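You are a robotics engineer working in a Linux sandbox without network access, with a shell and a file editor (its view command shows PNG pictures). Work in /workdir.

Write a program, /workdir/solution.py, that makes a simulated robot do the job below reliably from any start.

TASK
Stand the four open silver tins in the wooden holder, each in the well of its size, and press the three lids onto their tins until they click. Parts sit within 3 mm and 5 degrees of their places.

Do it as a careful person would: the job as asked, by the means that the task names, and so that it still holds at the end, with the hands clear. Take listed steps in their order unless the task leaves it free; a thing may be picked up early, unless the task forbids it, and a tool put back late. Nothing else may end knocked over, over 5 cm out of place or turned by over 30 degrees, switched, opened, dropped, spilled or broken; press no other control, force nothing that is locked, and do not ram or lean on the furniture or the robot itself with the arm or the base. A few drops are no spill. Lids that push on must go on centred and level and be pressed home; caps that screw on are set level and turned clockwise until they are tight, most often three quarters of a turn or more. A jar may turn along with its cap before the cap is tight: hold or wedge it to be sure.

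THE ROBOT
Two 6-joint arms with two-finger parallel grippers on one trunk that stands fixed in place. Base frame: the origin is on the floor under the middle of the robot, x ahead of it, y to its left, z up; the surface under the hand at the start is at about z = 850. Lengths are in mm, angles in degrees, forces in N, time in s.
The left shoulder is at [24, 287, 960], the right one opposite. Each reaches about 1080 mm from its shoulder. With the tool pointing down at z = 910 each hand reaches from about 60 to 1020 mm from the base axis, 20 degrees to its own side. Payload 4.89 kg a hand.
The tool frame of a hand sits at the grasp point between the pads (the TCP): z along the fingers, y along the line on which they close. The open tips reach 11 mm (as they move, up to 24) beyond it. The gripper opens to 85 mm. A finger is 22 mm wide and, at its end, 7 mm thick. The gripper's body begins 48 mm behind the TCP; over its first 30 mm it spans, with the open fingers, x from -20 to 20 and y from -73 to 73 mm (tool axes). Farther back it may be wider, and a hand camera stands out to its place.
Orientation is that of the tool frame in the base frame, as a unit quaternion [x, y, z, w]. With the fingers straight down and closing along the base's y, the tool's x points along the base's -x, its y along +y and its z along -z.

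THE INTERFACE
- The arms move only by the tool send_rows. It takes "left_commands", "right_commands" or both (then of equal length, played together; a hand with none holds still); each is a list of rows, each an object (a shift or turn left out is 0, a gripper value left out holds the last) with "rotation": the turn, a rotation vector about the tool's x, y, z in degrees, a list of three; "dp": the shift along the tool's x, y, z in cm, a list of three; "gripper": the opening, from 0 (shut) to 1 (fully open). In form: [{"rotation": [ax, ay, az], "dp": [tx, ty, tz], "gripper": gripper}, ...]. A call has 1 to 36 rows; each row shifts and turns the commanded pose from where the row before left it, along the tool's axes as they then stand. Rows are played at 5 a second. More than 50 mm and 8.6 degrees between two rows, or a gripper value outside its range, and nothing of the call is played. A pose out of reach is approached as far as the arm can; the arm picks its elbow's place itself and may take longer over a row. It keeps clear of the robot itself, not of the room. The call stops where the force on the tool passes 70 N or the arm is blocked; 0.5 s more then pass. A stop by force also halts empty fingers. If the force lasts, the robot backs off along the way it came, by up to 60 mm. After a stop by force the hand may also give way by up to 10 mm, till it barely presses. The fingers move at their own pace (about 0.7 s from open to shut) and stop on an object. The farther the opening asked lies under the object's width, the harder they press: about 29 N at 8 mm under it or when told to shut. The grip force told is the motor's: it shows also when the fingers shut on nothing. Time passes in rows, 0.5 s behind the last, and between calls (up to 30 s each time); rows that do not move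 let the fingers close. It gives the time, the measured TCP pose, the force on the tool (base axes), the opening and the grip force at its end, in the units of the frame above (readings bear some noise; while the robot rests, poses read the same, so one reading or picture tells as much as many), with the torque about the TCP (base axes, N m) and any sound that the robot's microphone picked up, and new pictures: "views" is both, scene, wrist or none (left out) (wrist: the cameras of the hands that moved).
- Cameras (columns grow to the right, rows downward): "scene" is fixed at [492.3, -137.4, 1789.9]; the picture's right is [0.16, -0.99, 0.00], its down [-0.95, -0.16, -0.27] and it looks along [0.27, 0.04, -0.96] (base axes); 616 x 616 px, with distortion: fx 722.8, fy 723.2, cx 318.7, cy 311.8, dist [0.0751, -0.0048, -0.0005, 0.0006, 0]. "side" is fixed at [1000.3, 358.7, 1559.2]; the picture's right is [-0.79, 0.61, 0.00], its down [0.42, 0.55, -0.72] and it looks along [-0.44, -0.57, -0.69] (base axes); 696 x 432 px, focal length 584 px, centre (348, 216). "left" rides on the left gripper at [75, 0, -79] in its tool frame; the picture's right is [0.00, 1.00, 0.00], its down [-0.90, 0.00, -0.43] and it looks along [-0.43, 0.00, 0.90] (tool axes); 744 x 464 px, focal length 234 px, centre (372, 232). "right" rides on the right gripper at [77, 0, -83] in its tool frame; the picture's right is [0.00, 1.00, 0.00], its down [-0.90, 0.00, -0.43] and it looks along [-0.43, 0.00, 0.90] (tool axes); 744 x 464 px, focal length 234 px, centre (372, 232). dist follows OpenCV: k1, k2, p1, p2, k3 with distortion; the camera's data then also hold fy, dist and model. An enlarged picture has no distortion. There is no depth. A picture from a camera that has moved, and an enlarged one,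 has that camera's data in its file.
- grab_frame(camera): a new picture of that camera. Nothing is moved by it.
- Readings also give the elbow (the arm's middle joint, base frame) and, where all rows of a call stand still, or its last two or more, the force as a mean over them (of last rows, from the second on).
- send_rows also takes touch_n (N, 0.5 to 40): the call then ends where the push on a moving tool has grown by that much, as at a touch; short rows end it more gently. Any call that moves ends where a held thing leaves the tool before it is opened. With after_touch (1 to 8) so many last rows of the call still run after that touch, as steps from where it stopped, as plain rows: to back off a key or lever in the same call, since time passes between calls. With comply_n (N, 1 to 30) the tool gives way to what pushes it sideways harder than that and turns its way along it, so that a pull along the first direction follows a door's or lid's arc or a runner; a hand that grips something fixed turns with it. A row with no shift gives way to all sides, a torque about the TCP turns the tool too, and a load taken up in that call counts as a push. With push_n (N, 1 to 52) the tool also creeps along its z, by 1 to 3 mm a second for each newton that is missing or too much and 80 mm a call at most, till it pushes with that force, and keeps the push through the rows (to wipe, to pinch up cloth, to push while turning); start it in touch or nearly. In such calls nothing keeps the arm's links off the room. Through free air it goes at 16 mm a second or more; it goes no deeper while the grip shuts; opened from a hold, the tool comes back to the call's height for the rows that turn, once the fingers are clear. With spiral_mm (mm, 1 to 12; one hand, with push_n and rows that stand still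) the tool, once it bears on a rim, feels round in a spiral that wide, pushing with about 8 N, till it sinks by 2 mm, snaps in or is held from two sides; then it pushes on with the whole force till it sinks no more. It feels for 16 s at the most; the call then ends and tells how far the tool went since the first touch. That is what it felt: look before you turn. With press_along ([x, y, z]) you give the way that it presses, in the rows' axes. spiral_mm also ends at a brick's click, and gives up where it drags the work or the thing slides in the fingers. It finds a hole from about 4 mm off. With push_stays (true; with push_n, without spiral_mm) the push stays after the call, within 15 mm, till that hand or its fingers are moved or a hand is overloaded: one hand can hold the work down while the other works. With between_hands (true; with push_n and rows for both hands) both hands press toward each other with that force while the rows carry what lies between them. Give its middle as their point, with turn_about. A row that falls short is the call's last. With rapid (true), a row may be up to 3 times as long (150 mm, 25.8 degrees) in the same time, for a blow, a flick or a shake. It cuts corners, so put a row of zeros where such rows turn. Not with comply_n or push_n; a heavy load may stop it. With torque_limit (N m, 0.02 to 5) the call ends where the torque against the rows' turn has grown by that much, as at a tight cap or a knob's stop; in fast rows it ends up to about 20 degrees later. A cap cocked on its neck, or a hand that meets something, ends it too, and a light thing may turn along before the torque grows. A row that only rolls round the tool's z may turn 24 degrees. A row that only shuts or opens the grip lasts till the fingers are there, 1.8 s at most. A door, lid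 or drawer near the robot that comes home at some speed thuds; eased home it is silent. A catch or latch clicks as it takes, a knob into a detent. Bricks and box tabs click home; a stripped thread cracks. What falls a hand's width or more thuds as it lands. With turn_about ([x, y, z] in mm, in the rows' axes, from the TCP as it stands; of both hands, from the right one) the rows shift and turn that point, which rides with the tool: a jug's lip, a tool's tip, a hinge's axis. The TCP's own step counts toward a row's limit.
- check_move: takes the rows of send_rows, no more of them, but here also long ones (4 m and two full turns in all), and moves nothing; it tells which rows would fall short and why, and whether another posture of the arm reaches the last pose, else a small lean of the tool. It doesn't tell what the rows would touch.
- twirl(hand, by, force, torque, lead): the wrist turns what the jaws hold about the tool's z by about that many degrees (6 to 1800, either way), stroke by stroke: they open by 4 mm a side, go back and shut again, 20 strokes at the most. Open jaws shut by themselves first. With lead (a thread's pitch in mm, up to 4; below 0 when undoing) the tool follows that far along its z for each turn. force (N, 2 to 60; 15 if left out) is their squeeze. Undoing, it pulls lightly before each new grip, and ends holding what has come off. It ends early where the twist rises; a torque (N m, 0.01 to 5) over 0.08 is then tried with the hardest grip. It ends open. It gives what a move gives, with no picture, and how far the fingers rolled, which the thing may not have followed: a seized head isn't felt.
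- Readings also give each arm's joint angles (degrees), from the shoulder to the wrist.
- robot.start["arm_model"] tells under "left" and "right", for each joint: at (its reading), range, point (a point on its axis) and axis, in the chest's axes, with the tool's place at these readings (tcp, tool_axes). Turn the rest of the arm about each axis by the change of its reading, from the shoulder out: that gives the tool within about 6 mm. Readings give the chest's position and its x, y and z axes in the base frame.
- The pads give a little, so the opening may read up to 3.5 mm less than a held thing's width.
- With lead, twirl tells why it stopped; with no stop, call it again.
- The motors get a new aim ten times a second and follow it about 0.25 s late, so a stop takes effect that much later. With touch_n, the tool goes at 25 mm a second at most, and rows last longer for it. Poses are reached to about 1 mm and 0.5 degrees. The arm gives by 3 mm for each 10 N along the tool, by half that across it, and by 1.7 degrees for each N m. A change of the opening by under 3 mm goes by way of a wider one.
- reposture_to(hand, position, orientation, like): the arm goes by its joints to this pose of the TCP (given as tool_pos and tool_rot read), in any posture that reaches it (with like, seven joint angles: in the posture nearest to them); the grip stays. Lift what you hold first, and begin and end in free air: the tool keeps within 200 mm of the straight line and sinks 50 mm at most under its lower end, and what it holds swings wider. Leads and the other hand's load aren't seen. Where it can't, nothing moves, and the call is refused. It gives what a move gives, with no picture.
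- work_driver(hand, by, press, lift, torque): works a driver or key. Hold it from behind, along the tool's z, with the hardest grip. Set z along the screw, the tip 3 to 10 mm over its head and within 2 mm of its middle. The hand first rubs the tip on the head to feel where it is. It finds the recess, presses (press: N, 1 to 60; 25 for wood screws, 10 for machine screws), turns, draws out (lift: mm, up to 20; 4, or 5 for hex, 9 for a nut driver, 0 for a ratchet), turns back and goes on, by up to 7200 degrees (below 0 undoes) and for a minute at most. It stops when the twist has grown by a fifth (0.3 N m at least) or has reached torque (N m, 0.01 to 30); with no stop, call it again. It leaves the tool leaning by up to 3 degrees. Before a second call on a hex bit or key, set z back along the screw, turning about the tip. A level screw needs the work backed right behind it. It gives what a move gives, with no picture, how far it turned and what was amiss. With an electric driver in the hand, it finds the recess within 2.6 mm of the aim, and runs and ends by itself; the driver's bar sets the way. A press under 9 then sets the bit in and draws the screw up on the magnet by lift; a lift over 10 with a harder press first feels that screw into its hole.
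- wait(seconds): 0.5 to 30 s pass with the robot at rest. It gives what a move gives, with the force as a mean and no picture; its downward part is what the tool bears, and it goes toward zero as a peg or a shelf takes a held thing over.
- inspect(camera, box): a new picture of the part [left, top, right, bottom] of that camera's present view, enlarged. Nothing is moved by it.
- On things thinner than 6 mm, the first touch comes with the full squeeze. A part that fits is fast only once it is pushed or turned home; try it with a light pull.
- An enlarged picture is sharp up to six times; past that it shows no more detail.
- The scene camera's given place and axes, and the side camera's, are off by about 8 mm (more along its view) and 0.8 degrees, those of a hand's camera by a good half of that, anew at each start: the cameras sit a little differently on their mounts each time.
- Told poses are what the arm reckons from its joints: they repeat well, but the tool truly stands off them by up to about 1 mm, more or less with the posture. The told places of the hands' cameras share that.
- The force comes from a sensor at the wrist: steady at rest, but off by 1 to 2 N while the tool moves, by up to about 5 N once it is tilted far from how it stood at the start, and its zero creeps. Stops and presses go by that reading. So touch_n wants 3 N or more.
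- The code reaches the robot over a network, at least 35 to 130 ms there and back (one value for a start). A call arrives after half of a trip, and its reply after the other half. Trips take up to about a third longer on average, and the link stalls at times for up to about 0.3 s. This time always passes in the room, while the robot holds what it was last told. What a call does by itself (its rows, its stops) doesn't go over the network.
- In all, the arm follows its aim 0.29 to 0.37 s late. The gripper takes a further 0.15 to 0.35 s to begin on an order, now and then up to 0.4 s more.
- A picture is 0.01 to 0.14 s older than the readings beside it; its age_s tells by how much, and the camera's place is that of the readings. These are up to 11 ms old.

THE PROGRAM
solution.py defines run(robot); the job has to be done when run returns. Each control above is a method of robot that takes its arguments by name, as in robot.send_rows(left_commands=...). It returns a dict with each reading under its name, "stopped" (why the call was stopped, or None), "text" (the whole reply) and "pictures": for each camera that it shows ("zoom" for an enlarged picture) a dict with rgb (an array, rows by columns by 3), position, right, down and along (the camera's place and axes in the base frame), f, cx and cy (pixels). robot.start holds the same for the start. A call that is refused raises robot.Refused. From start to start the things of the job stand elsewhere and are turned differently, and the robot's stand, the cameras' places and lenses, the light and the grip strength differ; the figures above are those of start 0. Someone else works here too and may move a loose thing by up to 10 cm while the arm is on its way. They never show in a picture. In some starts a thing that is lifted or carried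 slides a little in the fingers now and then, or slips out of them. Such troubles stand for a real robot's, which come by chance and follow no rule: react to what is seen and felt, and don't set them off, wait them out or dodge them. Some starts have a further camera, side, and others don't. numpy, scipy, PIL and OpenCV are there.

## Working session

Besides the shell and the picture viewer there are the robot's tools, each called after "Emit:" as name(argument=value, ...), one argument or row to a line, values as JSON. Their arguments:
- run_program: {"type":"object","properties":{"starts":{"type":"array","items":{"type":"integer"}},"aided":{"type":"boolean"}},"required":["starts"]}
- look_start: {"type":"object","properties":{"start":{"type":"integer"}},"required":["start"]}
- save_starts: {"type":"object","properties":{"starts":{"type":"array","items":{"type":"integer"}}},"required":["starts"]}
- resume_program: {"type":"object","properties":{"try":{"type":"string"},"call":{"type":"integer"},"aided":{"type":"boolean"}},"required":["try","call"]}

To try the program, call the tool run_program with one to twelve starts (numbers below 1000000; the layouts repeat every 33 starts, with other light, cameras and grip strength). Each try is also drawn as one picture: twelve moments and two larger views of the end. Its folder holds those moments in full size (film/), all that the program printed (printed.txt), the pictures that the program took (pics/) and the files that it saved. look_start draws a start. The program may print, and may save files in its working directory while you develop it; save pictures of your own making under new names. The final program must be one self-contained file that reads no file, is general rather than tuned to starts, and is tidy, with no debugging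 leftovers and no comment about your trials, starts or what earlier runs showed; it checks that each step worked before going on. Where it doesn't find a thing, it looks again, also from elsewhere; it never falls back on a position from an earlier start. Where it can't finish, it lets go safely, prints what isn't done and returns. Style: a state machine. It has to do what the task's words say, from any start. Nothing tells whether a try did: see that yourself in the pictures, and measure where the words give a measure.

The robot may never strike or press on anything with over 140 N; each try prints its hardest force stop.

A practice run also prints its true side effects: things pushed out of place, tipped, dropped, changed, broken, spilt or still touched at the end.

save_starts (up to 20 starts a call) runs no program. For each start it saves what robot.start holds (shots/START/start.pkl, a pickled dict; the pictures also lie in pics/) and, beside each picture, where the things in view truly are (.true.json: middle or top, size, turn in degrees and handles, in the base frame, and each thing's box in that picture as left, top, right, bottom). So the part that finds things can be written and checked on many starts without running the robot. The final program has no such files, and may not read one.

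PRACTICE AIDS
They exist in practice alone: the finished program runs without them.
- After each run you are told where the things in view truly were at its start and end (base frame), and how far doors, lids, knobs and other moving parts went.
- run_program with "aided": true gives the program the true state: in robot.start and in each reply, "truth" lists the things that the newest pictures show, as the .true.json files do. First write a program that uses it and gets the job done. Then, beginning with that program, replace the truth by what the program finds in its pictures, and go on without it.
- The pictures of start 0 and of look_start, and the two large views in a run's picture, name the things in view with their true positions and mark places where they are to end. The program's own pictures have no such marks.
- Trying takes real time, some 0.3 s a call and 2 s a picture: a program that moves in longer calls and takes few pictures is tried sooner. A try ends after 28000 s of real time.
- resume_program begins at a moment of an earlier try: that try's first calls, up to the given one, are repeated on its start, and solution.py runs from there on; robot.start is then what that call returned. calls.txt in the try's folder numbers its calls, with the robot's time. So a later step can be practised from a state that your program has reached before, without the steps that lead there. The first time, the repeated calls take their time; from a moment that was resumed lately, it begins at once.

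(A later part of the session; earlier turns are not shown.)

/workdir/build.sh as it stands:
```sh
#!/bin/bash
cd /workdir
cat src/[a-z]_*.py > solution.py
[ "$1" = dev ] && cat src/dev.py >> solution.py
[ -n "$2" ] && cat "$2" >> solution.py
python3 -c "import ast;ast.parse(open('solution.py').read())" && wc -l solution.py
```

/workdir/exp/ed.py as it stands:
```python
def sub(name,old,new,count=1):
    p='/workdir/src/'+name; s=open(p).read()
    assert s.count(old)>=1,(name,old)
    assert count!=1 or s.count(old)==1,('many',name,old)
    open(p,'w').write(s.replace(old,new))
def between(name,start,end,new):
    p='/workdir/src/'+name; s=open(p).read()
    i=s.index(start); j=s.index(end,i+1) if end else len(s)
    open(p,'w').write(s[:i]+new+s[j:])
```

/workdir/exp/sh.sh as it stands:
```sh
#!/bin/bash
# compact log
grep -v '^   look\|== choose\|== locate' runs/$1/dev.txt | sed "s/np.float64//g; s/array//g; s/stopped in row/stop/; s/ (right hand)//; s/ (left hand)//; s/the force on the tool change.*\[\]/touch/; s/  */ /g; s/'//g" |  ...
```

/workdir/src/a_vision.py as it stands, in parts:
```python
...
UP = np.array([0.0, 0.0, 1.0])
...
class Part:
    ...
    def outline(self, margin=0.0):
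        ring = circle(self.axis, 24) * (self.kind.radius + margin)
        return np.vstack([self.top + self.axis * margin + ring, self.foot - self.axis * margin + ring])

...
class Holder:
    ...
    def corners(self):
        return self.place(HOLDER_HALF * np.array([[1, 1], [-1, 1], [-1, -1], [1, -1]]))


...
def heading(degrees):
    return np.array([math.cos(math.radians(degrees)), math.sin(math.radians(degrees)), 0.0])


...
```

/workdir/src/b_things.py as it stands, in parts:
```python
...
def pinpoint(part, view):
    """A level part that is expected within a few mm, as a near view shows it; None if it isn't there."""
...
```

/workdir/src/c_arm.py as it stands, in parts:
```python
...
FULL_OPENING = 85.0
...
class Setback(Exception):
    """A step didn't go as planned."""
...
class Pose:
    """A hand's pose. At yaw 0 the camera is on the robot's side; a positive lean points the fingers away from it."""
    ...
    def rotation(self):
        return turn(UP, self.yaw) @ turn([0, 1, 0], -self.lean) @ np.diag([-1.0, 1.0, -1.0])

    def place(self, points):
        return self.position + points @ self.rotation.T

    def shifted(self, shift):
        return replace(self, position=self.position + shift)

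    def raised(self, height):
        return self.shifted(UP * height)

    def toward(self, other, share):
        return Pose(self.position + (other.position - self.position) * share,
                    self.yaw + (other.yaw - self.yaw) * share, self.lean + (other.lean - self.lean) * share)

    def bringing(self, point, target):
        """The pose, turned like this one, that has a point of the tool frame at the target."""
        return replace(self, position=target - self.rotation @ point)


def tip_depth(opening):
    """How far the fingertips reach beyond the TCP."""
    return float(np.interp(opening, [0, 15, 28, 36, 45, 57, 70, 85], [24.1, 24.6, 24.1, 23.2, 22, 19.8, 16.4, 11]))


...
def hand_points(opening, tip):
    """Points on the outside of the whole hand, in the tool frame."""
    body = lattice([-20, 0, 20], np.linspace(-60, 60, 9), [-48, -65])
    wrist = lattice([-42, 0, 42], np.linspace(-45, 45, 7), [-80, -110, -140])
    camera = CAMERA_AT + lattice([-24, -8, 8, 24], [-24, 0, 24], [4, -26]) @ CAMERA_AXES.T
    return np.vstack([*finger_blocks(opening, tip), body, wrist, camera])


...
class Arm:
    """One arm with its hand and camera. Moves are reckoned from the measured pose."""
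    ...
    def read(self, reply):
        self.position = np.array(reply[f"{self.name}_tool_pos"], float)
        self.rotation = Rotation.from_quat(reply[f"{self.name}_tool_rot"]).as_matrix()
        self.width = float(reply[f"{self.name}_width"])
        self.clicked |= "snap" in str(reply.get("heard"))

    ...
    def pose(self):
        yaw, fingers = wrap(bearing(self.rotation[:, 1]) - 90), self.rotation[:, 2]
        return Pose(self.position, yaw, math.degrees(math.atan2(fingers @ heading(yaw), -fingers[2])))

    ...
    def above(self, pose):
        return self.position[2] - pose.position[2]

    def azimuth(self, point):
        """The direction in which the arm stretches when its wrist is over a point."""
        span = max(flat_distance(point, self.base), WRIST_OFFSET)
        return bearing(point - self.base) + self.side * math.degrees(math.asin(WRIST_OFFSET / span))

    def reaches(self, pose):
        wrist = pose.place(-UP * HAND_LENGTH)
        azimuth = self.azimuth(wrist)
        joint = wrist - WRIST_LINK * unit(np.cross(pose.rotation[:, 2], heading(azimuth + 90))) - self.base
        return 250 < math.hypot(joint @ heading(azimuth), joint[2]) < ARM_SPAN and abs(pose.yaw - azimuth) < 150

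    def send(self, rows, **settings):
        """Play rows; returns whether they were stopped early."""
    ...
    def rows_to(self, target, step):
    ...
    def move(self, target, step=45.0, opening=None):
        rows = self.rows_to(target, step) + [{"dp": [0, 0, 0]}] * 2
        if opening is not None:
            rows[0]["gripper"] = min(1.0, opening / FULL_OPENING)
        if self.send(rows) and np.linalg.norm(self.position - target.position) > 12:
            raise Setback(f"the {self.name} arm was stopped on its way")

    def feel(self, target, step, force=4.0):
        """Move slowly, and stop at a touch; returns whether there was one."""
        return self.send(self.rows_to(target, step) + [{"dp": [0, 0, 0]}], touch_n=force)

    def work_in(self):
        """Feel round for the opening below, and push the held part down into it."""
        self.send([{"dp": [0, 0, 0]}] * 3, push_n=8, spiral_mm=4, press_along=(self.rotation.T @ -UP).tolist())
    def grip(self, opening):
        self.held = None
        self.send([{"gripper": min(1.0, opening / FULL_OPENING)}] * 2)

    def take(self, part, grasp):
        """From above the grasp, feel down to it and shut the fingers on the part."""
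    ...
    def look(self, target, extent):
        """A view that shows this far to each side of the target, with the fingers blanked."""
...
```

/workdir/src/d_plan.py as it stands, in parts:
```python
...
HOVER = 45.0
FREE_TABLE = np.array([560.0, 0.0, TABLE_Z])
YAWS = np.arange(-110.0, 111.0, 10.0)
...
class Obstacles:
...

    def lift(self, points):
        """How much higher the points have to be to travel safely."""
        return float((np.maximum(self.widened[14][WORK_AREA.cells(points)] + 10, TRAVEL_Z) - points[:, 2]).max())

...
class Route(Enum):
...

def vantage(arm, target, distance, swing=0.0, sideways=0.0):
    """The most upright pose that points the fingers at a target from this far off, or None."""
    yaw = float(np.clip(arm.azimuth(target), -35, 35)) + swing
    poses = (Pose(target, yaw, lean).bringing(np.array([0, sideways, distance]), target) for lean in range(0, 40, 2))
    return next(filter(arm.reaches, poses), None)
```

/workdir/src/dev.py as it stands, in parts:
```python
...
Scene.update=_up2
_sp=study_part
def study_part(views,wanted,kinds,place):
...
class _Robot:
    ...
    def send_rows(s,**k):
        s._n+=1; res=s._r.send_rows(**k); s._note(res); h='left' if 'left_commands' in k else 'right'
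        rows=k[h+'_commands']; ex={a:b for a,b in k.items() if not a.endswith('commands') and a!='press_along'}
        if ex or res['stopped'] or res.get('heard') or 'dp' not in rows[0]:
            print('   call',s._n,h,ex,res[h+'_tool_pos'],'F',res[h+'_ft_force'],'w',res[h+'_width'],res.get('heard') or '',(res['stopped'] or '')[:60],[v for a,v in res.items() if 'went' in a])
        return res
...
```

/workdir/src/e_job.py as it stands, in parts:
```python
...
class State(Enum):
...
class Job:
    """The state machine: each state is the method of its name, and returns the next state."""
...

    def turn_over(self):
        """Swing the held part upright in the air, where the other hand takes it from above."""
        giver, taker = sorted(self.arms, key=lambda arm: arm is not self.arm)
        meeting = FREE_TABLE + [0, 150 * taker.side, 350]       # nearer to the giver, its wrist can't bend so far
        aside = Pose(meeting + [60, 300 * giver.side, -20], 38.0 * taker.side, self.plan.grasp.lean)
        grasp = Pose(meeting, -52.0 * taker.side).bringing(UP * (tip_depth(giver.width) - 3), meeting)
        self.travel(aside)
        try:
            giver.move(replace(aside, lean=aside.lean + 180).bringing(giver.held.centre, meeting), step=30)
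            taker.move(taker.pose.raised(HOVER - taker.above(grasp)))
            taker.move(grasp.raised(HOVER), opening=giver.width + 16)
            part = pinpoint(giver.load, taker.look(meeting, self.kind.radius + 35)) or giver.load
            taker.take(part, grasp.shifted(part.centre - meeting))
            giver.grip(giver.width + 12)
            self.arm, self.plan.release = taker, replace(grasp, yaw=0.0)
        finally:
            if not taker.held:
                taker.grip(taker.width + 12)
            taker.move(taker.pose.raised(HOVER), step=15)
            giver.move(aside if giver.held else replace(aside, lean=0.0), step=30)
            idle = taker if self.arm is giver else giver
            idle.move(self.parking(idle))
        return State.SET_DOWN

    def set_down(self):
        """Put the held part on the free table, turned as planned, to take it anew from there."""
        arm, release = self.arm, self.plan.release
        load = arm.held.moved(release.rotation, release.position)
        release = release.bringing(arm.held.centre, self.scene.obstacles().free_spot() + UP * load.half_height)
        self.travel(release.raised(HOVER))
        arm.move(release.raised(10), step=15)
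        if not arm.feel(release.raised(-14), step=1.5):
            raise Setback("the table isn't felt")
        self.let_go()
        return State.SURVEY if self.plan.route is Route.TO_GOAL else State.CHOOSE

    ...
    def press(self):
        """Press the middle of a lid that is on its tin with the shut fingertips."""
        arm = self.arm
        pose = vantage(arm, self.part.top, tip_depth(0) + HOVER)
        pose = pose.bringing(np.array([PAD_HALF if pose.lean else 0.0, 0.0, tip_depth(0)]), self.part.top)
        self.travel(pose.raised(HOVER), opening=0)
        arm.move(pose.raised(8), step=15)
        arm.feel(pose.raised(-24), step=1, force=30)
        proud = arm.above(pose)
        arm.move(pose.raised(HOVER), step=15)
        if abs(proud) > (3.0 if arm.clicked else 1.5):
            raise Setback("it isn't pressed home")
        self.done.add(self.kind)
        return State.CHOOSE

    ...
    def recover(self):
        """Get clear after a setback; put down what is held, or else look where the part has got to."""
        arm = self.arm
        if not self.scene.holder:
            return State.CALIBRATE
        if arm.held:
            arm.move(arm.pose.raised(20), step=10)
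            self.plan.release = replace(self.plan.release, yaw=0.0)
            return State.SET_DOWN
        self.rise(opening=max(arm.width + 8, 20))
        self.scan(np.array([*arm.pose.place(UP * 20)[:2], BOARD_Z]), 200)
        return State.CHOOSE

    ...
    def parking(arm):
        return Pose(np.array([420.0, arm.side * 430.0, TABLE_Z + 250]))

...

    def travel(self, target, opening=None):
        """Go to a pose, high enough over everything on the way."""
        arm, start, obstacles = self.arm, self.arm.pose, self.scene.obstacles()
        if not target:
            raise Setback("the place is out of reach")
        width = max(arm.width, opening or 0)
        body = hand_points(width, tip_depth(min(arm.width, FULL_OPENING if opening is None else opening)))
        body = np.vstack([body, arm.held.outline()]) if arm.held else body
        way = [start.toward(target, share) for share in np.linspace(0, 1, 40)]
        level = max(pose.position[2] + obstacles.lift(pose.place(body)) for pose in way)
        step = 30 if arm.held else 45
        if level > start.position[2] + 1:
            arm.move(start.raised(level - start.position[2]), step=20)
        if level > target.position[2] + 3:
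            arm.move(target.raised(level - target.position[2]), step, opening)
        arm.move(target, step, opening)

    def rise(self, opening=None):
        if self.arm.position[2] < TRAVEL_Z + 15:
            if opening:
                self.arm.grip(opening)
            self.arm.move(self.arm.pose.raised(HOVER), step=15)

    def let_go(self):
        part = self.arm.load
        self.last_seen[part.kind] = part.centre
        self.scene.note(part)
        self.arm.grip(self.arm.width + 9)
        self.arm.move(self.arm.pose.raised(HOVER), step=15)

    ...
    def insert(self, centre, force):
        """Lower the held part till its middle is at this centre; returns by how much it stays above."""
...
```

View /workdir/pics/a.png

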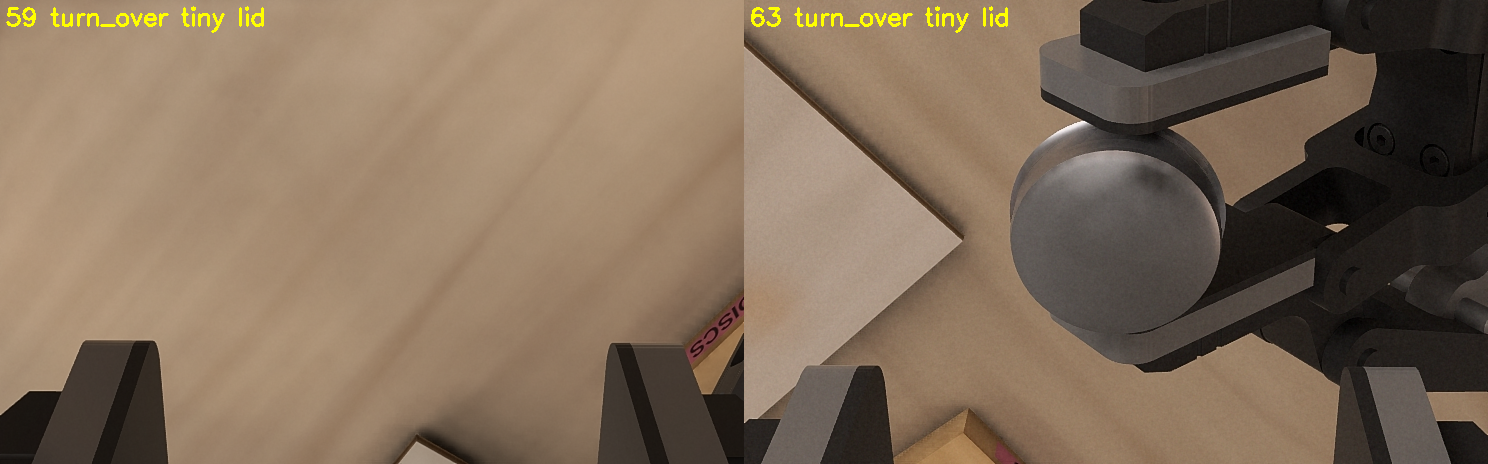

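View /workdir/runs/017_start100/film.png

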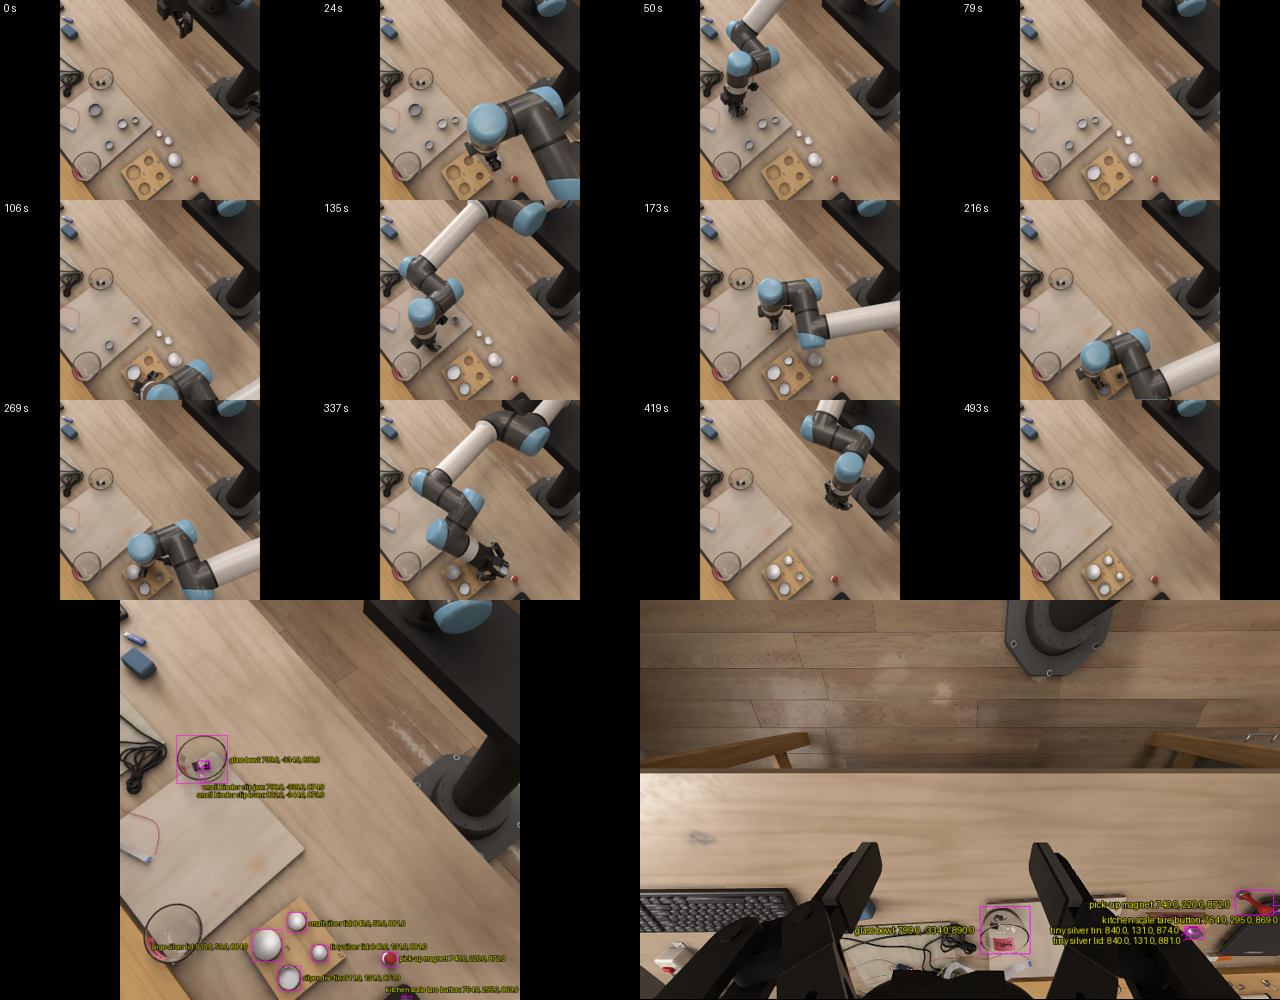

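```bash
cd /workdir && cat > exp/p_short.py <<'E'


def run(robot):
    r=_Robot(robot); arm=Arm(r,'right'); print(arm.pose)
    target=Pose(np.array([620.,-150,1180]),38.,-50.)
    print('reaches',''.join('x' if arm.reaches(arm.pose.toward(target,s)) else '.' for s in np.linspace(0,1,40)))
    rows=arm.rows_to(target,30)
    print(robot.check_move(right_commands=rows)['text'][:700])
    res=robot.send_rows(right_commands=rows); print(res['stopped'],list(res)); print(res['text'][:900]); arm.read(res); print(arm.pose)
    for t in (replace(arm.pose,position=target.position),target):
        res=robot.send_rows(right_commands=arm.rows_to(t,30)); print(res['stopped'],res['text'][:200]); arm.read(res); print(arm.pose)
E
./build.sh dev exp/p_short.py
```

```text
1539 solution.py
```

Emit:
resume_program(
  try="017_start100",
  call=207,
)

```text
start 100: the program ran to its end; ended at 340 s after 4 calls; force stops 0; side effects: tiny tin lid is still touched; picture: runs/018_start100/film.png
truly, at the start (base frame, mm): tiny silver tin middle [786.0, -108.0, 873.0], turned -91.0 degrees; small silver tin middle [927.0, -87.0, 873.0], turned -107.0 degrees; silver disc tin middle [837.0, -128.0, 871.0], turned -90.0 degrees; large silver tin middle [894.0, -248.0, 874.0], turned 97.0 degrees; tiny silver lid middle [740.0, -5.0, 855.0], turned -90.0 degrees; small silver lid middle [727.0, 43.0, 855.0], turned 5.0 degrees; large silver lid middle [754.0, 117.0, 855.0], turned -85.0 degrees; pick-up magnet middle [740.0, 220.0, 872.0], turned -90.0 degrees; kitchen scale tare button middle [764.0, 295.0, 869.0], slid to -0.0 (shut 0.0, open 2.0); glass bowl middle [799.0, -334.0, 890.0], turned -90.0 degrees; small binder clip jaw middle [798.0, -339.0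, 874.0], turned to -0.0 degrees (shut 0.0, open 38.0); small binder clip lever middle [802.0, -344.0, 879.0], turned to -0.0 degrees (shut 0.0, open 160.0); small binder clip middle [798.0, -339.0, 872.0], turned -109.0 degrees; small binder clip lever middle [802.0, -344.0, 876.0], turned to -0.0 degrees (shut 0.0, open 160.0); small binder clip jaw middle [819.0, -348.0, 879.0], turned to -0.0 degrees (shut 0.0, open 38.0); small binder clip middle [819.0, -348.0, 877.0], turned 77.0 degrees
truly, at the end (base frame, mm): tiny silver tin middle [840.0, 132.0, 874.0], turned -70.0 degrees; small silver tin middle [840.0, 58.0, 874.0], turned -97.0 degrees; silver disc tin middle [911.0, 131.0, 873.0], turned -118.0 degrees; large silver tin middle [910.0, 59.0, 876.0], turned 117.0 degrees; tiny silver lid middle [607.0, -147.0, 1156.0], turned -154.0 degrees; small silver lid middle [840.0, 58.0, 881.0], turned 5.0 degrees; large silver lid middle [910.0, 59.0, 884.0], turned -85.0 degrees; glass bowl middle [799.0, -334.0, 890.0], turned -90.0 degrees; small binder clip jaw middle [798.0, -339.0, 874.0], turned to -0.0 degrees (shut 0.0, open 38.0); small binder clip lever middle [802.0, -344.0, 879.0], turned to -0.0 degrees (shut 0.0, open 160.0); small binder clip middle [798.0, -339.0, 872.0], turned -109.0 degrees; small binder clip lever middle [802.0, -344.0, 876.0], turned to -0.0 degrees (shut 0.0, open 160.0); small binder clip jaw middle [819.0, -348.0, 879.0], turned to -0.0 degrees (shut 0.0, open 38.0); small binder clip middle [819.0, -348.0, 877.0], turned 77.0 degrees; cell tester middle [769.0, 525.0, 862.0], turned -90.0 degrees; kitchen scale tare button middle [764.0, 295.0, 869.0], slid to -0.0 (shut 0.0, open 2.0)
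truly, parts that move: kitchen scale tare button slides from 0 (shut) to 2 (open) mm: -0 at the start, -0 to -0 on the way, -0 at the end; small binder clip jaw turns from 0 (shut) to 38 (open) degrees: -0 at the start, -0 to -0 on the way, -0 at the end; small binder clip lever turns from 0 (shut) to 160 (open) degrees: -0 at the start, -0 to -0 on the way, -0 at the end; small binder clip lever turns from 0 (shut) to 160 (open) degrees: -0 at the start, -0 to -0 on the way, -0 at the end; small binder clip jaw turns from 0 (shut) to 38 (open) degrees: -0 at the start, -0 to -0 on the way, -0 at the end; cell tester test button slides from 0 (shut) to 5 (open) mm: -0 at the start, -0 to -0 on the way, -0 at the end; bend of the ribbon cable turns from -80 (shut) to 80 (open) degrees: 0 at the start, 0 to 0 on the way, 0 at the end; small binder clip lever turns from 0 (shut) to 160 (open) degrees: -0 at the start, -0 to -0 on the way, -0 at the end
Pose(position=array([785.6, 193.3, 953.2]), yaw=-70.02551678645078, lean=-50.32827409971328)
reaches ........................................
right hand would fall short: row 2, 3, 4, 5, 6, 7, 8, 9, 10, 11, 12, 13, 14, 15 (row 2: joint 3 at its end (1 is at the shoulder); short by 19.0 mm and 5.0 degrees; no clear posture reaches the last pose from here)
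None ['stopped', 'text', 'clock', 'left_tool_pos', 'left_tool_rot', 'left_ft_force', 'left_ft_torque', 'left_width', 'left_gripper_force', 'left_joint angles', 'left_elbow', 'right_tool_pos', 'right_tool_rot', 'right_ft_force', 'right_ft_torque', 'right_width', 'right_gripper_force', 'right_joint angles', 'right_elbow', 'right hand out of reach, approached as far as the arm can', "right joints allow a turn about the tool's z of", 'chest position', 'chest axes', 'pictures']
clock: 334.1
left_tool_pos: [419.9, 430.1, 1099.0]
left_tool_rot: [0.002, 1.0, -0.001, 0.0]
left_ft_force: [0.1, -0.3, -0.5]
left_ft_torque: [0.06, 0.03, 0.01]
left_width: 85.3
left_gripper_force: 0.1
left_joint angles: [-23.5, -21.7, 0.0, 113.7, 92.0, 89.9, -23.7]
left_elbow: [-81.9, 351.2, 1354.9]
right_tool_pos: [768.8, 162.3, 973.2]
right_tool_rot: [0.459, 0.781, 0.215, -0.364]
right_ft_force: [-1.2, -0.4, -0.5]
right_ft_torque: [0.1, -0.1, -0.09]
right_width: 29.6
right_gripper_force: 36.8
right_joint angles: [19.2, 74.7, 0.0, 4.0, 67.3, 41.0, 74.9]
right_elbow: [445.1, -278.1, 1072.1]
right hand out of reach, approached as far as the arm can: row 2 (row 2: joint 3 at its end (1 is at the shoulder); short by 19.0 mm and 5.0 degrees)
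right joints allow a turn about the tool's z of: [100.0, -250.0]
chest position: [-0.1, -0.2, 960.0]
chest axes: [[1.0, 0.0, 0.0001], [0.0, 1.0, 0.0], [
Pose(position=array([768.8, 162.3, 973.2]), yaw=-60.931090133687775, lean=-50.0341778260133)
None clock: 337.7
left_tool_pos: [420.0, 430.3, 1098.9]
left_tool_rot: [0.002, 1.0, -0.001, 0.0]
left_ft_force: [-0.2, -0.8, 0.2]
left_ft_torque: [0.15, 0.0, 0.01]
left_width: 85.3
left_gripper_force: 0.0

Pose(position=array([ 620.4, -151. , 1179. ]), yaw=-60.83666966656922, lean=-49.939721769568294)
None clock: 340.0
left_tool_pos: [419.8, 430.3, 1099.0]
left_tool_rot: [0.002, 1.0, -0.001, 0.0]
left_ft_force: [0.4, -0.4, -0.1]
left_ft_torque: [0.09, 0.08, 0.01]
left_width: 85.3
left_gripper_force: 0.0
Pose(position=array([ 618.8, -150.8, 1177.8]), yaw=-18.489284557263773, lean=-49.782736916154924)
```

```bash
cd /workdir && python3 - <<'E'
import sys; sys.path.insert(0,'exp')
from ed import *
sub('c_arm.py','''        if self.send(rows) and np.linalg.norm(self.position - target.position) > 12:
            raise Setback(f"the {self.name} arm was stopped on its way")
''','''        self.send(rows)
        askew = math.degrees(Rotation.from_matrix(self.rotation.T @ target.rotation).magnitude())
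        if np.linalg.norm(self.position - target.position) > 12 or askew > 6:
            raise Setback(f"the {self.name} arm didn't get where it was sent")

    def lift(self, height, step=15.0):
        """Go straight up, as far as the arm can."""
        self.send(self.rows_to(self.pose.raised(height), step) + [{"dp": [0, 0, 0]}] * 2)
''')
sub('d_plan.py','''    def lift(self, points):''','''    def shortfall(self, points):''')
sub('d_plan.py','''def vantage(''','''def poses_along(corners):
    return [a.toward(b, share) for a, b in zip(corners, corners[1:]) for share in np.linspace(0.01, 0.99, 40)]


def way_to(arm, target):
    """The corners of a way to a pose, bent toward the shoulder as far as the arm's reach requires."""
    start, middle = arm.pose, arm.pose.toward(target, 0.5)
    inward = -heading(arm.azimuth(middle.position))
    ways = [[start, target]] + [[start, middle.shifted(inward * bend), target] for bend in (100, 200, 300)]
    return min(ways, key=lambda way: np.mean([not arm.reaches(pose) for pose in poses_along(way)]))


def vantage(''')
between('e_job.py','    def travel(self','    def rise(','''    def travel(self, target, opening=None):
        """Go to a pose, high enough over everything on the way."""
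        if not target:
            raise Setback("the place is out of reach")
        arm, way, obstacles = self.arm, way_to(self.arm, target), self.scene.obstacles()
        width = max(arm.width, opening or 0)
        body = hand_points(width, tip_depth(min(arm.width, FULL_OPENING if opening is None else opening)))
        body = np.vstack([body, arm.held.outline()]) if arm.held else body
        level = max(pose.position[2] + obstacles.shortfall(pose.place(body)) for pose in poses_along(way))
        step = 30 if arm.held else 45
        if level > arm.position[2] + 1:
            arm.lift(level - arm.position[2], step=20)
        for corner in way[1:]:
            if corner is not target or level > target.position[2] + 3:
                arm.move(corner.raised(max(0.0, level - corner.position[2])), step, opening)
        arm.move(target, step, opening)

''')
sub('e_job.py','''            self.arm.move(self.arm.pose.raised(HOVER), step=15)

    def let_go''','''            self.arm.lift(HOVER)

    def let_go''')
sub('e_job.py','''        self.arm.grip(self.arm.width + 9)
        self.arm.move(self.arm.pose.raised(HOVER), step=15)''','''        self.arm.grip(self.arm.width + 9)
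        self.arm.lift(HOVER)''')
sub('e_job.py','''            arm.move(arm.pose.raised(20), step=10)''','''            arm.lift(20, step=10)''')
sub('e_job.py','''        arm.move(pose.raised(HOVER), step=15)
        if abs(proud)''','''        arm.lift(HOVER)
        if abs(proud)''')
between('e_job.py','    def turn_over(self)','    def set_down(','''    def turn_over(self):
        """Swing the held part upright in the air, where the other hand takes it from above."""
        giver, taker = sorted(self.arms, key=lambda arm: arm is not self.arm)
        meeting = FREE_TABLE + [0, 150 * taker.side, 350]       # nearer to the giver, its wrist can't bend so far
        aside = Pose(meeting + [60, 300 * giver.side, -20], 38.0 * taker.side)
        grasp = Pose(meeting, -52.0 * taker.side).bringing(UP * (tip_depth(giver.width) - 3), meeting)
        self.travel(aside)
        try:
            giver.move(replace(aside, lean=self.plan.grasp.lean + 180).bringing(giver.held.centre, meeting), step=30)
            taker.lift(HOVER - taker.above(grasp), step=45)
            taker.move(grasp.raised(HOVER), opening=giver.width + 16)
            part = pinpoint(giver.load, taker.look(meeting, self.kind.radius + 35)) or giver.load
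            taker.take(part, grasp.shifted(part.centre - meeting))
            giver.grip(giver.width + 12)
            self.arm, self.plan.release = taker, replace(grasp, yaw=0.0)
        finally:
            if not taker.held:
                taker.grip(taker.width + 12)
            taker.lift(HOVER)
            giver.move(aside, step=30)
            idle = taker if self.arm is giver else giver
            idle.move(self.parking(idle))
        return State.SET_DOWN

''')
sub('dev.py','''        if ex or res['stopped']''','''        short=[(a,v) for a,v in res.items() if 'reach' in a or 'short' in a]
        if short: print('SHORT call',s._n,res[h+'_tool_pos'],str(short)[30:])
        if ex or res['stopped']''')
sub('dev.py','''_sp=study_part''','''_wt=way_to
def way_to(arm,target):
    w=_wt(arm,target)
    if len(w)>2: print('   bent way',[(p.position,round(float(p.yaw)),round(float(p.lean))) for p in w])
    return w
_sp=study_part''')
E
cat > exp/flip_all.py <<'E'


_flipped=set(); _wm=ways_to_move
def ways_to_move(part,free):
    if part.is_level and part.axis[2]>0 and part.kind not in _flipped:
        yield Route.TO_OTHER_HAND,0.,0.,[-50],YAWS,0.
        if not free: yield Route.TO_TABLE,0.,0.,np.arange(0,25,2),YAWS,35.
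    else: yield from _wm(part,free)
_to=Job.turn_over
def _to2(self):
    _flipped.add(self.kind); return _to(self)
Job.turn_over=_to2
E
./build.sh dev exp/flip_all.py; python3 -c "
import sys; sys.path.insert(0,'exp')
from lib import *
class R: start={'chest position':[0,0,960.],'arm_model':{'left':{'point':[[60,420,0.]]},'right':{'point':[[60,-420,0.]]}},'pictures':{'left':0,'right':0},**{h+k:v for h in('left','right') for k,v in(('_tool_pos',[500,0,1000]),('_tool_rot',[0,1,0,0]),('_width',85))}}
a=Arm(R,'right'); m=FREE_TABLE+[0,150,350]; s=Pose(m+[60,-300,-20],38.); e=replace(s,lean=130.).bringing(np.array([0,0,22.]),m)
print(''.join('x' if a.reaches(p) else '.' for p in poses_along([s,e])))
"
```

```text
1565 solution.py
xxxxxxxxxxxxxxxxxxxxxxxxxxxxxxxxxxxxxxxx
```

Emit:
run_program(
  starts=[1,7,15],
)

```text
start 1: the program ran to its end; ended at 1111 s after 562 calls; force stops 0; side effects: none; picture: runs/019_start1/film.png
truly, at the start (base frame, mm): tiny silver tin middle [786.0, -108.0, 873.0], turned -91.0 degrees; small silver tin middle [927.0, -87.0, 873.0], turned -107.0 degrees; silver disc tin middle [837.0, -128.0, 871.0], turned -90.0 degrees; large silver tin middle [894.0, -248.0, 874.0], turned 97.0 degrees; tiny silver lid middle [740.0, -5.0, 855.0], turned -90.0 degrees; small silver lid middle [727.0, 43.0, 855.0], turned 5.0 degrees; large silver lid middle [754.0, 118.0, 855.0], turned -85.0 degrees; pick-up magnet middle [740.0, 220.0, 872.0], turned -90.0 degrees; kitchen scale tare button middle [764.0, 295.0, 869.0], slid to -0.0 (shut 0.0, open 2.0); glass bowl middle [799.0, -334.0, 890.0], turned -90.0 degrees; small binder clip jaw middle [798.0, -339.0, 874.0], turned to -0.0 degrees (shut 0.0, open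 38.0); small binder clip middle [798.0, -338.0, 872.0], turned -109.0 degrees; small binder clip lever middle [802.0, -344.0, 879.0], turned to -0.0 degrees (shut 0.0, open 160.0); small binder clip jaw middle [819.0, -347.0, 879.0], turned to -0.0 degrees (shut 0.0, open 38.0); cell tester test button middle [790.0, 494.0, 876.0], slid to -0.0 (shut 0.0, open 5.0); kitchen scale middle [850.0, 350.0, 859.0], turned -90.0 degrees
truly, at the end (base frame, mm): tiny silver tin middle [840.0, 131.0, 874.0], turned -21.0 degrees; small silver tin middle [840.0, 59.0, 874.0], turned -70.0 degrees; silver disc tin middle [911.0, 130.0, 873.0], turned -74.0 degrees; large silver tin middle [912.0, 59.0, 876.0], turned 81.0 degrees; tiny silver lid middle [841.0, 131.0, 881.0], turned -176.0 degrees; small silver lid middle [840.0, 59.0, 881.0], turned 29.0 degrees; large silver lid middle [912.0, 59.0, 884.0], turned -68.0 degrees; kitchen scale tare button middle [764.0, 295.0, 869.0], slid to -0.0 (shut 0.0, open 2.0); cell tester middle [769.0, 525.0, 862.0], turned -90.0 degrees; cell tester test button middle [790.0, 494.0, 876.0], slid to -0.0 (shut 0.0, open 5.0); pick-up magnet middle [740.0, 220.0, 872.0], turned -90.0 degrees; glass bowl middle [799.0, -334.0, 890.0], turned -90.0 degrees
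truly, parts that move: kitchen scale tare button slides from 0 (shut) to 2 (open) mm: -0 at the start, -0 to -0 on the way, -0 at the end; small binder clip jaw turns from 0 (shut) to 38 (open) degrees: -0 at the start, -0 to -0 on the way, -0 at the end; small binder clip lever turns from 0 (shut) to 160 (open) degrees: -0 at the start, -0 to -0 on the way, -0 at the end; small binder clip jaw turns from 0 (shut) to 38 (open) degrees: -0 at the start, -0 to -0 on the way, -0 at the end; cell tester test button slides from 0 (shut) to 5 (open) mm: -0 at the start, -0 to -0 on the way, -0 at the end; small binder clip jaw turns from 0 (shut) to 38 (open) degrees: -0 at the start, -0 to -0 on the way, -0 at the end; bend of the ribbon cable turns from -80 (shut) to 80 (open) degrees: 0 at the start, 0 to 0 on the way, 0 at the end; small binder clip lever turns from 0 (shut) to 160 (open) degrees: -0 at the start, -0 to -0 on the way, -0 at the end
set_down (large tin): it slipped out of the fingers
set_down (large lid): it slipped out of the fingers
cap (small lid): it slipped out of the fingers
set_down (tiny lid): it slipped out of the fingers
SHORT call 526 [918.0, 57.6, 948.1] roached as far as the arm can', 'row 3 (row 3: joint 3 at its end (1 is at the shoulder); short by 8.0 mm and 0.0 degrees)')
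All four tins stand in their wells, and the lids are on. t 1110.5

start 7: the program ran to its end; ended at 1213 s after 614 calls; force stops 0; side effects: none; picture: runs/019_start7/film.png
truly, at the start (base frame, mm): tiny silver tin middle [659.0, -216.0, 873.0], turned 16.0 degrees; small silver tin middle [820.0, -165.0, 873.0], turned -90.0 degrees; silver disc tin middle [722.0, -144.0, 871.0], turned -127.0 degrees; large silver tin middle [785.0, -265.0, 874.0], turned -90.0 degrees; tiny silver lid middle [640.0, -55.0, 855.0], turned -90.0 degrees; small silver lid middle [625.0, 19.0, 855.0], turned 18.0 degrees; large silver lid middle [644.0, 98.0, 855.0], turned -94.0 degrees; glass bowl middle [699.0, -384.0, 890.0], turned -90.0 degrees; small binder clip jaw middle [698.0, -389.0, 874.0], turned to -0.0 degrees (shut 0.0, open 38.0); small binder clip middle [698.0, -389.0, 872.0], turned -109.0 degrees; small binder clip jaw middle [719.0, -398.0, 879.0], turned to -0.0 degrees (shut 0.0, open 38.0); small binder clip middle [719.0, -398.0, 877.0], turned 77.0 degrees; pick-up magnet middle [640.0, 170.0, 872.0], turned -90.0 degrees; kitchen scale tare button middle [664.0, 245.0, 869.0], slid to -0.0 (shut 0.0, open 2.0); plywood base board middle [819.0, -245.0, 856.0], turned -85.0 degrees; kitchen scale middle [750.0, 300.0, 859.0], turned -90.0 degrees
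truly, at the end (base frame, mm): tiny silver tin middle [740.0, 80.0, 874.0], turned -97.0 degrees; small silver tin middle [740.0, 8.0, 874.0], turned -38.0 degrees; silver disc tin middle [811.0, 81.0, 873.0], turned -13.0 degrees; large silver tin middle [812.0, 8.0, 876.0], turned -59.0 degrees; tiny silver lid middle [740.0, 81.0, 881.0], turned -129.0 degrees; small silver lid middle [740.0, 8.0, 881.0], turned -32.0 degrees; large silver lid middle [812.0, 8.0, 884.0], turned 137.0 degrees; cell tester middle [669.0, 475.0, 862.0], turned -90.0 degrees; cell tester test button middle [690.0, 444.0, 876.0], slid to -0.0 (shut 0.0, open 5.0); glass bowl middle [699.0, -384.0, 890.0], turned -90.0 degrees; small binder clip lever middle [702.0, -394.0, 879.0], turned to -0.0 degrees (shut 0.0, open 160.0); small binder clip jaw middle [698.0, -389.0, 874.0], turned to -0.0 degrees (shut 0.0, open 38.0); small binder clip middle [698.0, -389.0, 872.0], turned -109.0 degrees; aa battery middle [637.0, 600.0, 857.0], turned -82.0 degrees; small binder clip jaw middle [719.0, -398.0, 879.0], turned to -0.0 degrees (shut 0.0, open 38.0); small binder clip middle [719.0, -398.0, 877.0], turned 77.0 degrees
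truly, parts that move: small binder clip jaw turns from 0 (shut) to 38 (open) degrees: -0 at the start, -0 to -0 on the way, -0 at the end; small binder clip jaw turns from 0 (shut) to 38 (open) degrees: -0 at the start, -0 to -0 on the way, -0 at the end; kitchen scale tare button slides from 0 (shut) to 2 (open) mm: -0 at the start, -0 to -0 on the way, -0 at the end; cell tester test button slides from 0 (shut) to 5 (open) mm: -0 at the start, -0 to -0 on the way, -0 at the end; bend of the ribbon cable turns from -80 (shut) to 80 (open) degrees: 0 at the start, 0 to 0 on the way, 0 at the end; small binder clip lever turns from 0 (shut) to 160 (open) degrees: -0 at the start, -0 to -0 on the way, -0 at the end; small binder clip jaw turns from 0 (shut) to 38 (open) degrees: -0 at the start, -0 to -0 on the way, -0 at the end; small binder clip lever turns from 0 (shut) to 160 (open) degrees: -0 at the start, -0 to -0 on the way, -0 at the end
pick (small tin): the small tin isn't where it was expected
cap (large lid): it doesn't go onto its tin
cap (large lid): the large tin isn't where it was expected
All four tins stand in their wells, and the lids are on. t 1213.3

start 15: the program ran to its end; ended at 1139 s after 627 calls; force stops 0; side effects: none; picture: runs/019_start15/film.png
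truly, at the start (base frame, mm): tiny silver tin middle [752.0, -277.0, 873.0], turned 86.0 degrees; small silver tin middle [920.0, -215.0, 873.0], turned -90.0 degrees; silver disc tin middle [837.0, -228.0, 871.0], turned -90.0 degrees; large silver tin middle [920.0, -363.0, 874.0], turned -5.0 degrees; tiny silver lid middle [730.0, -100.0, 855.0], turned -87.0 degrees; small silver lid middle [819.0, 113.0, 855.0], turned 127.0 degrees; large silver lid middle [756.0, 30.0, 855.0], turned -89.0 degrees; pick-up magnet middle [740.0, 120.0, 872.0], turned -90.0 degrees; kitchen scale tare button middle [764.0, 195.0, 869.0], slid to -0.0 (shut 0.0, open 2.0); cell tester test button middle [790.0, 394.0, 876.0], slid to -0.0 (shut 0.0, open 5.0); kitchen scale middle [850.0, 250.0, 859.0], turned -90.0 degrees; cell tester spring contact middle [736.0, 455.0, 869.0], slid to -0.0 (shut 0.0, open 1.0); cell tester middle [769.0, 425.0, 862.0], turned -90.0 degrees; glass bowl middle [799.0, -434.0, 890.0], turned -90.0 degrees; small binder clip jaw middle [798.0, -439.0, 874.0], turned to -0.0 degrees (shut 0.0, open 38.0)
truly, at the end (base frame, mm): tiny silver tin middle [840.0, 31.0, 874.0], turned -107.0 degrees; small silver tin middle [840.0, -42.0, 874.0], turned 99.0 degrees; silver disc tin middle [912.0, 30.0, 873.0], turned -81.0 degrees; large silver tin middle [912.0, -42.0, 875.0], turned -4.0 degrees; tiny silver lid middle [840.0, 31.0, 881.0], turned -88.0 degrees; small silver lid middle [840.0, -42.0, 881.0], turned -82.0 degrees; large silver lid middle [912.0, -42.0, 884.0], turned -108.0 degrees; aa battery middle [737.0, 550.0, 857.0], turned -82.0 degrees; cell tester middle [769.0, 425.0, 862.0], turned -90.0 degrees; glass bowl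 middle [799.0, -434.0, 890.0], turned -90.0 degrees; cell tester test button middle [790.0, 394.0, 876.0], slid to -0.0 (shut 0.0, open 5.0); small binder clip jaw middle [798.0, -439.0, 874.0], turned to -0.0 degrees (shut 0.0, open 38.0); small binder clip lever middle [802.0, -444.0, 879.0], turned to -0.0 degrees (shut 0.0, open 160.0); aa battery middle [772.0, 555.0, 857.0], turned -95.0 degrees
truly, parts that move: kitchen scale tare button slides from 0 (shut) to 2 (open) mm: -0 at the start, -0 to -0 on the way, -0 at the end; cell tester test button slides from 0 (shut) to 5 (open) mm: -0 at the start, -0 to -0 on the way, -0 at the end; cell tester spring contact slides from 0 (shut) to 1 (open) mm: -0 at the start, -0 to -0 on the way, -0 at the end; small binder clip jaw turns from 0 (shut) to 38 (open) degrees: -0 at the start, -0 to -0 on the way, -0 at the end; small binder clip lever turns from 0 (shut) to 160 (open) degrees: -0 at the start, -0 to -0 on the way, -0 at the end; small binder clip jaw turns from 0 (shut) to 38 (open) degrees: -0 at the start, -0 to -0 on the way, -0 at the end; small binder clip jaw turns from 0 (shut) to 38 (open) degrees: -0 at the start, -0 to -0 on the way, -0 at the end; blue binder clip lever turns from 0 (shut) to 160 (open) degrees: -0 at the start, -0 to -0 on the way, -0 at the end
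verify (large tin): it isn't at its place
pick (small lid): the fingers hold something 0 mm wide
All four tins stand in their wells, and the lids are on. t 1139.3
```

```bash
cd /workdir
exp/sh.sh 019_start1 | grep -B9 -A4 "set_down (.*slipped" | cut -c1-170; echo ------; exp/sh.sh 019_start1 | grep -B6 -A6 SHORT | cut -c1-170
```

```text
 call 31 right {} [891.5, -236.0, 884.8] F [-1.0, 0.4, -2.7] w 53.2 []
== turn_over large tin t=57.3 n=31
 disc (([-0. , 0.4, 0. ]), r 26.85/25.70 sh 0.72, ([ 560.4, 151. , 1211.4]))
 handover [ 560.4 150.6 1199.4] tilt 179.5
 call 39 left {touch_n: 4.0} [560.3, 150.7, 1216.1] F [0.6, -0.3, -0.3] w 69.2 []
 call 40 left {} [560.6, 150.9, 1216.1] F [1.2, 0.3, -0.3] w 53.2 []
 call 41 right {} [550.6, 143.3, 1188.8] F [2.0, 0.5, -1.8] w 65.2 []
== set_down large tin t=91.0 n=44
 call 45 left {} [559.2, 49.1, 1056.5] F [-0.4, 0.3, -0.5] w 0.0 thud stop 10: the held thing left the tool; []
set_down (large tin): it slipped out of the fingers
== recover large tin t=93.7 n=45
== pick large tin t=102.1 n=53
 plan [557.3 133.9 862. ] tilt 0 brg 0 (left, ([559.6, 133.1, 882.7]), -20, 10, ([912.3, 59.9, 896.2]), -20, 10, TO_GOAL, 3.5)
 disc (([0.2, 0.1, 0. ]), r 26.27/26.60 sh 0.99, ([557.5, 134. , 874. ]))
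--
 call 273 right {} [570.1, 5.4, 873.8] F [-0.7, 0.3, -3.2] w 55.7 []
== turn_over large lid t=526.8 n=273
 disc (([1.4, 0.8, 0. ]), r 28.39/28.00 sh 0.71, ([ 561.7, 150.5, 1206.2]))
 handover [ 561.7 150.5 1201.2] tilt 179.7
 call 281 left {touch_n: 4.0} [561.5, 150.7, 1218.3] F [0.3, -0.1, -0.5] w 72.0 []
 call 282 left {} [561.6, 150.8, 1217.6] F [0.3, 0.2, -0.3] w 56.3 []
 call 283 right {} [552.2, 144.0, 1182.2] F [2.2, 1.4, -2.2] w 67.2 []
== set_down large lid t=559.7 n=286
 call 287 left {} [559.2, 0.2, 946.7] F [1.2, 0.3, -0.3] w 0.0 stop 14: the held thing left the tool; []
set_down (large lid): it slipped out of the fingers
== recover large lid t=564.2 n=287
== pick large lid t=574.5 n=296
 plan [562.9 1.9 855. ] tilt 180 brg -180 (right, ([571. , 6.6, 873.2]), 30, -50, ([568. , 4.6, 873.2]), 30, -50, TO_OTHER_HAND, 9.9)
 disc (([ 1.4, -1. , 0. ]), r 27.85/28.00 sh 1.00, ([564.3, 0.9, 860. ]))
--
 call 445 left {} [544.4, 119.7, 875.6] F [0.0, -1.3, 0.4] w 29.7 []
== turn_over tiny lid t=885.6 n=445
 disc (([-2.1, -1.7, 0. ]), r 14.99/13.90 sh 0.36, ([ 558.2, -152.2, 1205. ]))
 handover [ 560.3 -150.5 1200. ] tilt 0.1
 call 453 right {touch_n: 4.0} [560.5, -150.3, 1220.9] F [-0.4, 0.1, 1.5] w 45.6 []
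 call 454 right {} [560.3, -150.2, 1221.0] F [-1.4, 0.8, 2.2] w 29.1 []
 call 455 left {} [549.8, -142.3, 1179.4] F [1.5, -2.6, -2.3] w 41.7 []
== set_down tiny lid t=917.7 n=458
 call 461 right {} [531.6, 123.4, 885.3] F [-0.5, -0.6, 1.5] w 0.0 stop 5: the held thing left the tool; []
set_down (tiny lid): it slipped out of the fingers
== recover tiny lid t=925.5 n=461
 call 462 right {} [531.6, 123.3, 885.3] F [-0.5, -0.8, 1.1] w 19.9 []
== pick tiny lid t=943.8 n=473
 plan [528.7 120.4 855. ] tilt 0 brg 0 (left, ([528.7, 120.4, 875.9]), -20, 0, ([838.3, 131.6, 901.4]), -10, 0, TO_GOAL, 6.2)
------
 call 518 left {} [913.5, 58.4, 901.5] F [0.6, -0.2, -0.5] w 64.7 []
== verify large lid t=1027.9 n=519
 disc (([0.5, 0. , 0. ]), r 27.16/27.40 sh 0.97, ([911. , 59.8, 888.5]))
== press large lid t=1029.7 n=521
 bent way [(([900.9, 62.2, 958.4]), -15, 8), (([619.9, 137.9, 958.6]), -15, 8), (([918.2, 57.9, 958.9]), -15, 8)]
 call 525 left {touch_n: 30} [919.1, 57.0, 913.0] F [0.0, 0.4, 3.0] w 0.0 stop 32: touch
SHORT call 526 [918.0, 57.6, 948.1] roached as far as the arm can, row 3 (row 3: joint 3 at its end (1 is at the shoulder); short by 8.0 mm and 0.0 degrees))]
 bent way [(([918. , 57.6, 948.1]), -15, 8), (([527.4, 166.6, 971.5]), -16, 4), (([717.3, 123.9, 995. ]), -17, 0)]
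== pick small lid t=1054.6 n=532
 plan [707.4 83. 855. ] tilt 0 brg 0 (left, ([707.4, 83. , 875.1]), -20, 0, ([838.4, 59.6, 900.6]), -50, 0, TO_GOAL, 6.2)
 disc (([ 0.6, -0.2, 0. ]), r 16.96/17.20 sh 0.96, ([708. , 82.9, 860. ]))
 call 537 left {touch_n: 4.0} [708.1, 82.3, 875.6] F [0.9, -0.4, -1.0] w 47.3 []
 call 538 left {} [708.2, 82.3, 875.7] F [0.6, -0.1, -0.9] w 35.6 []
```

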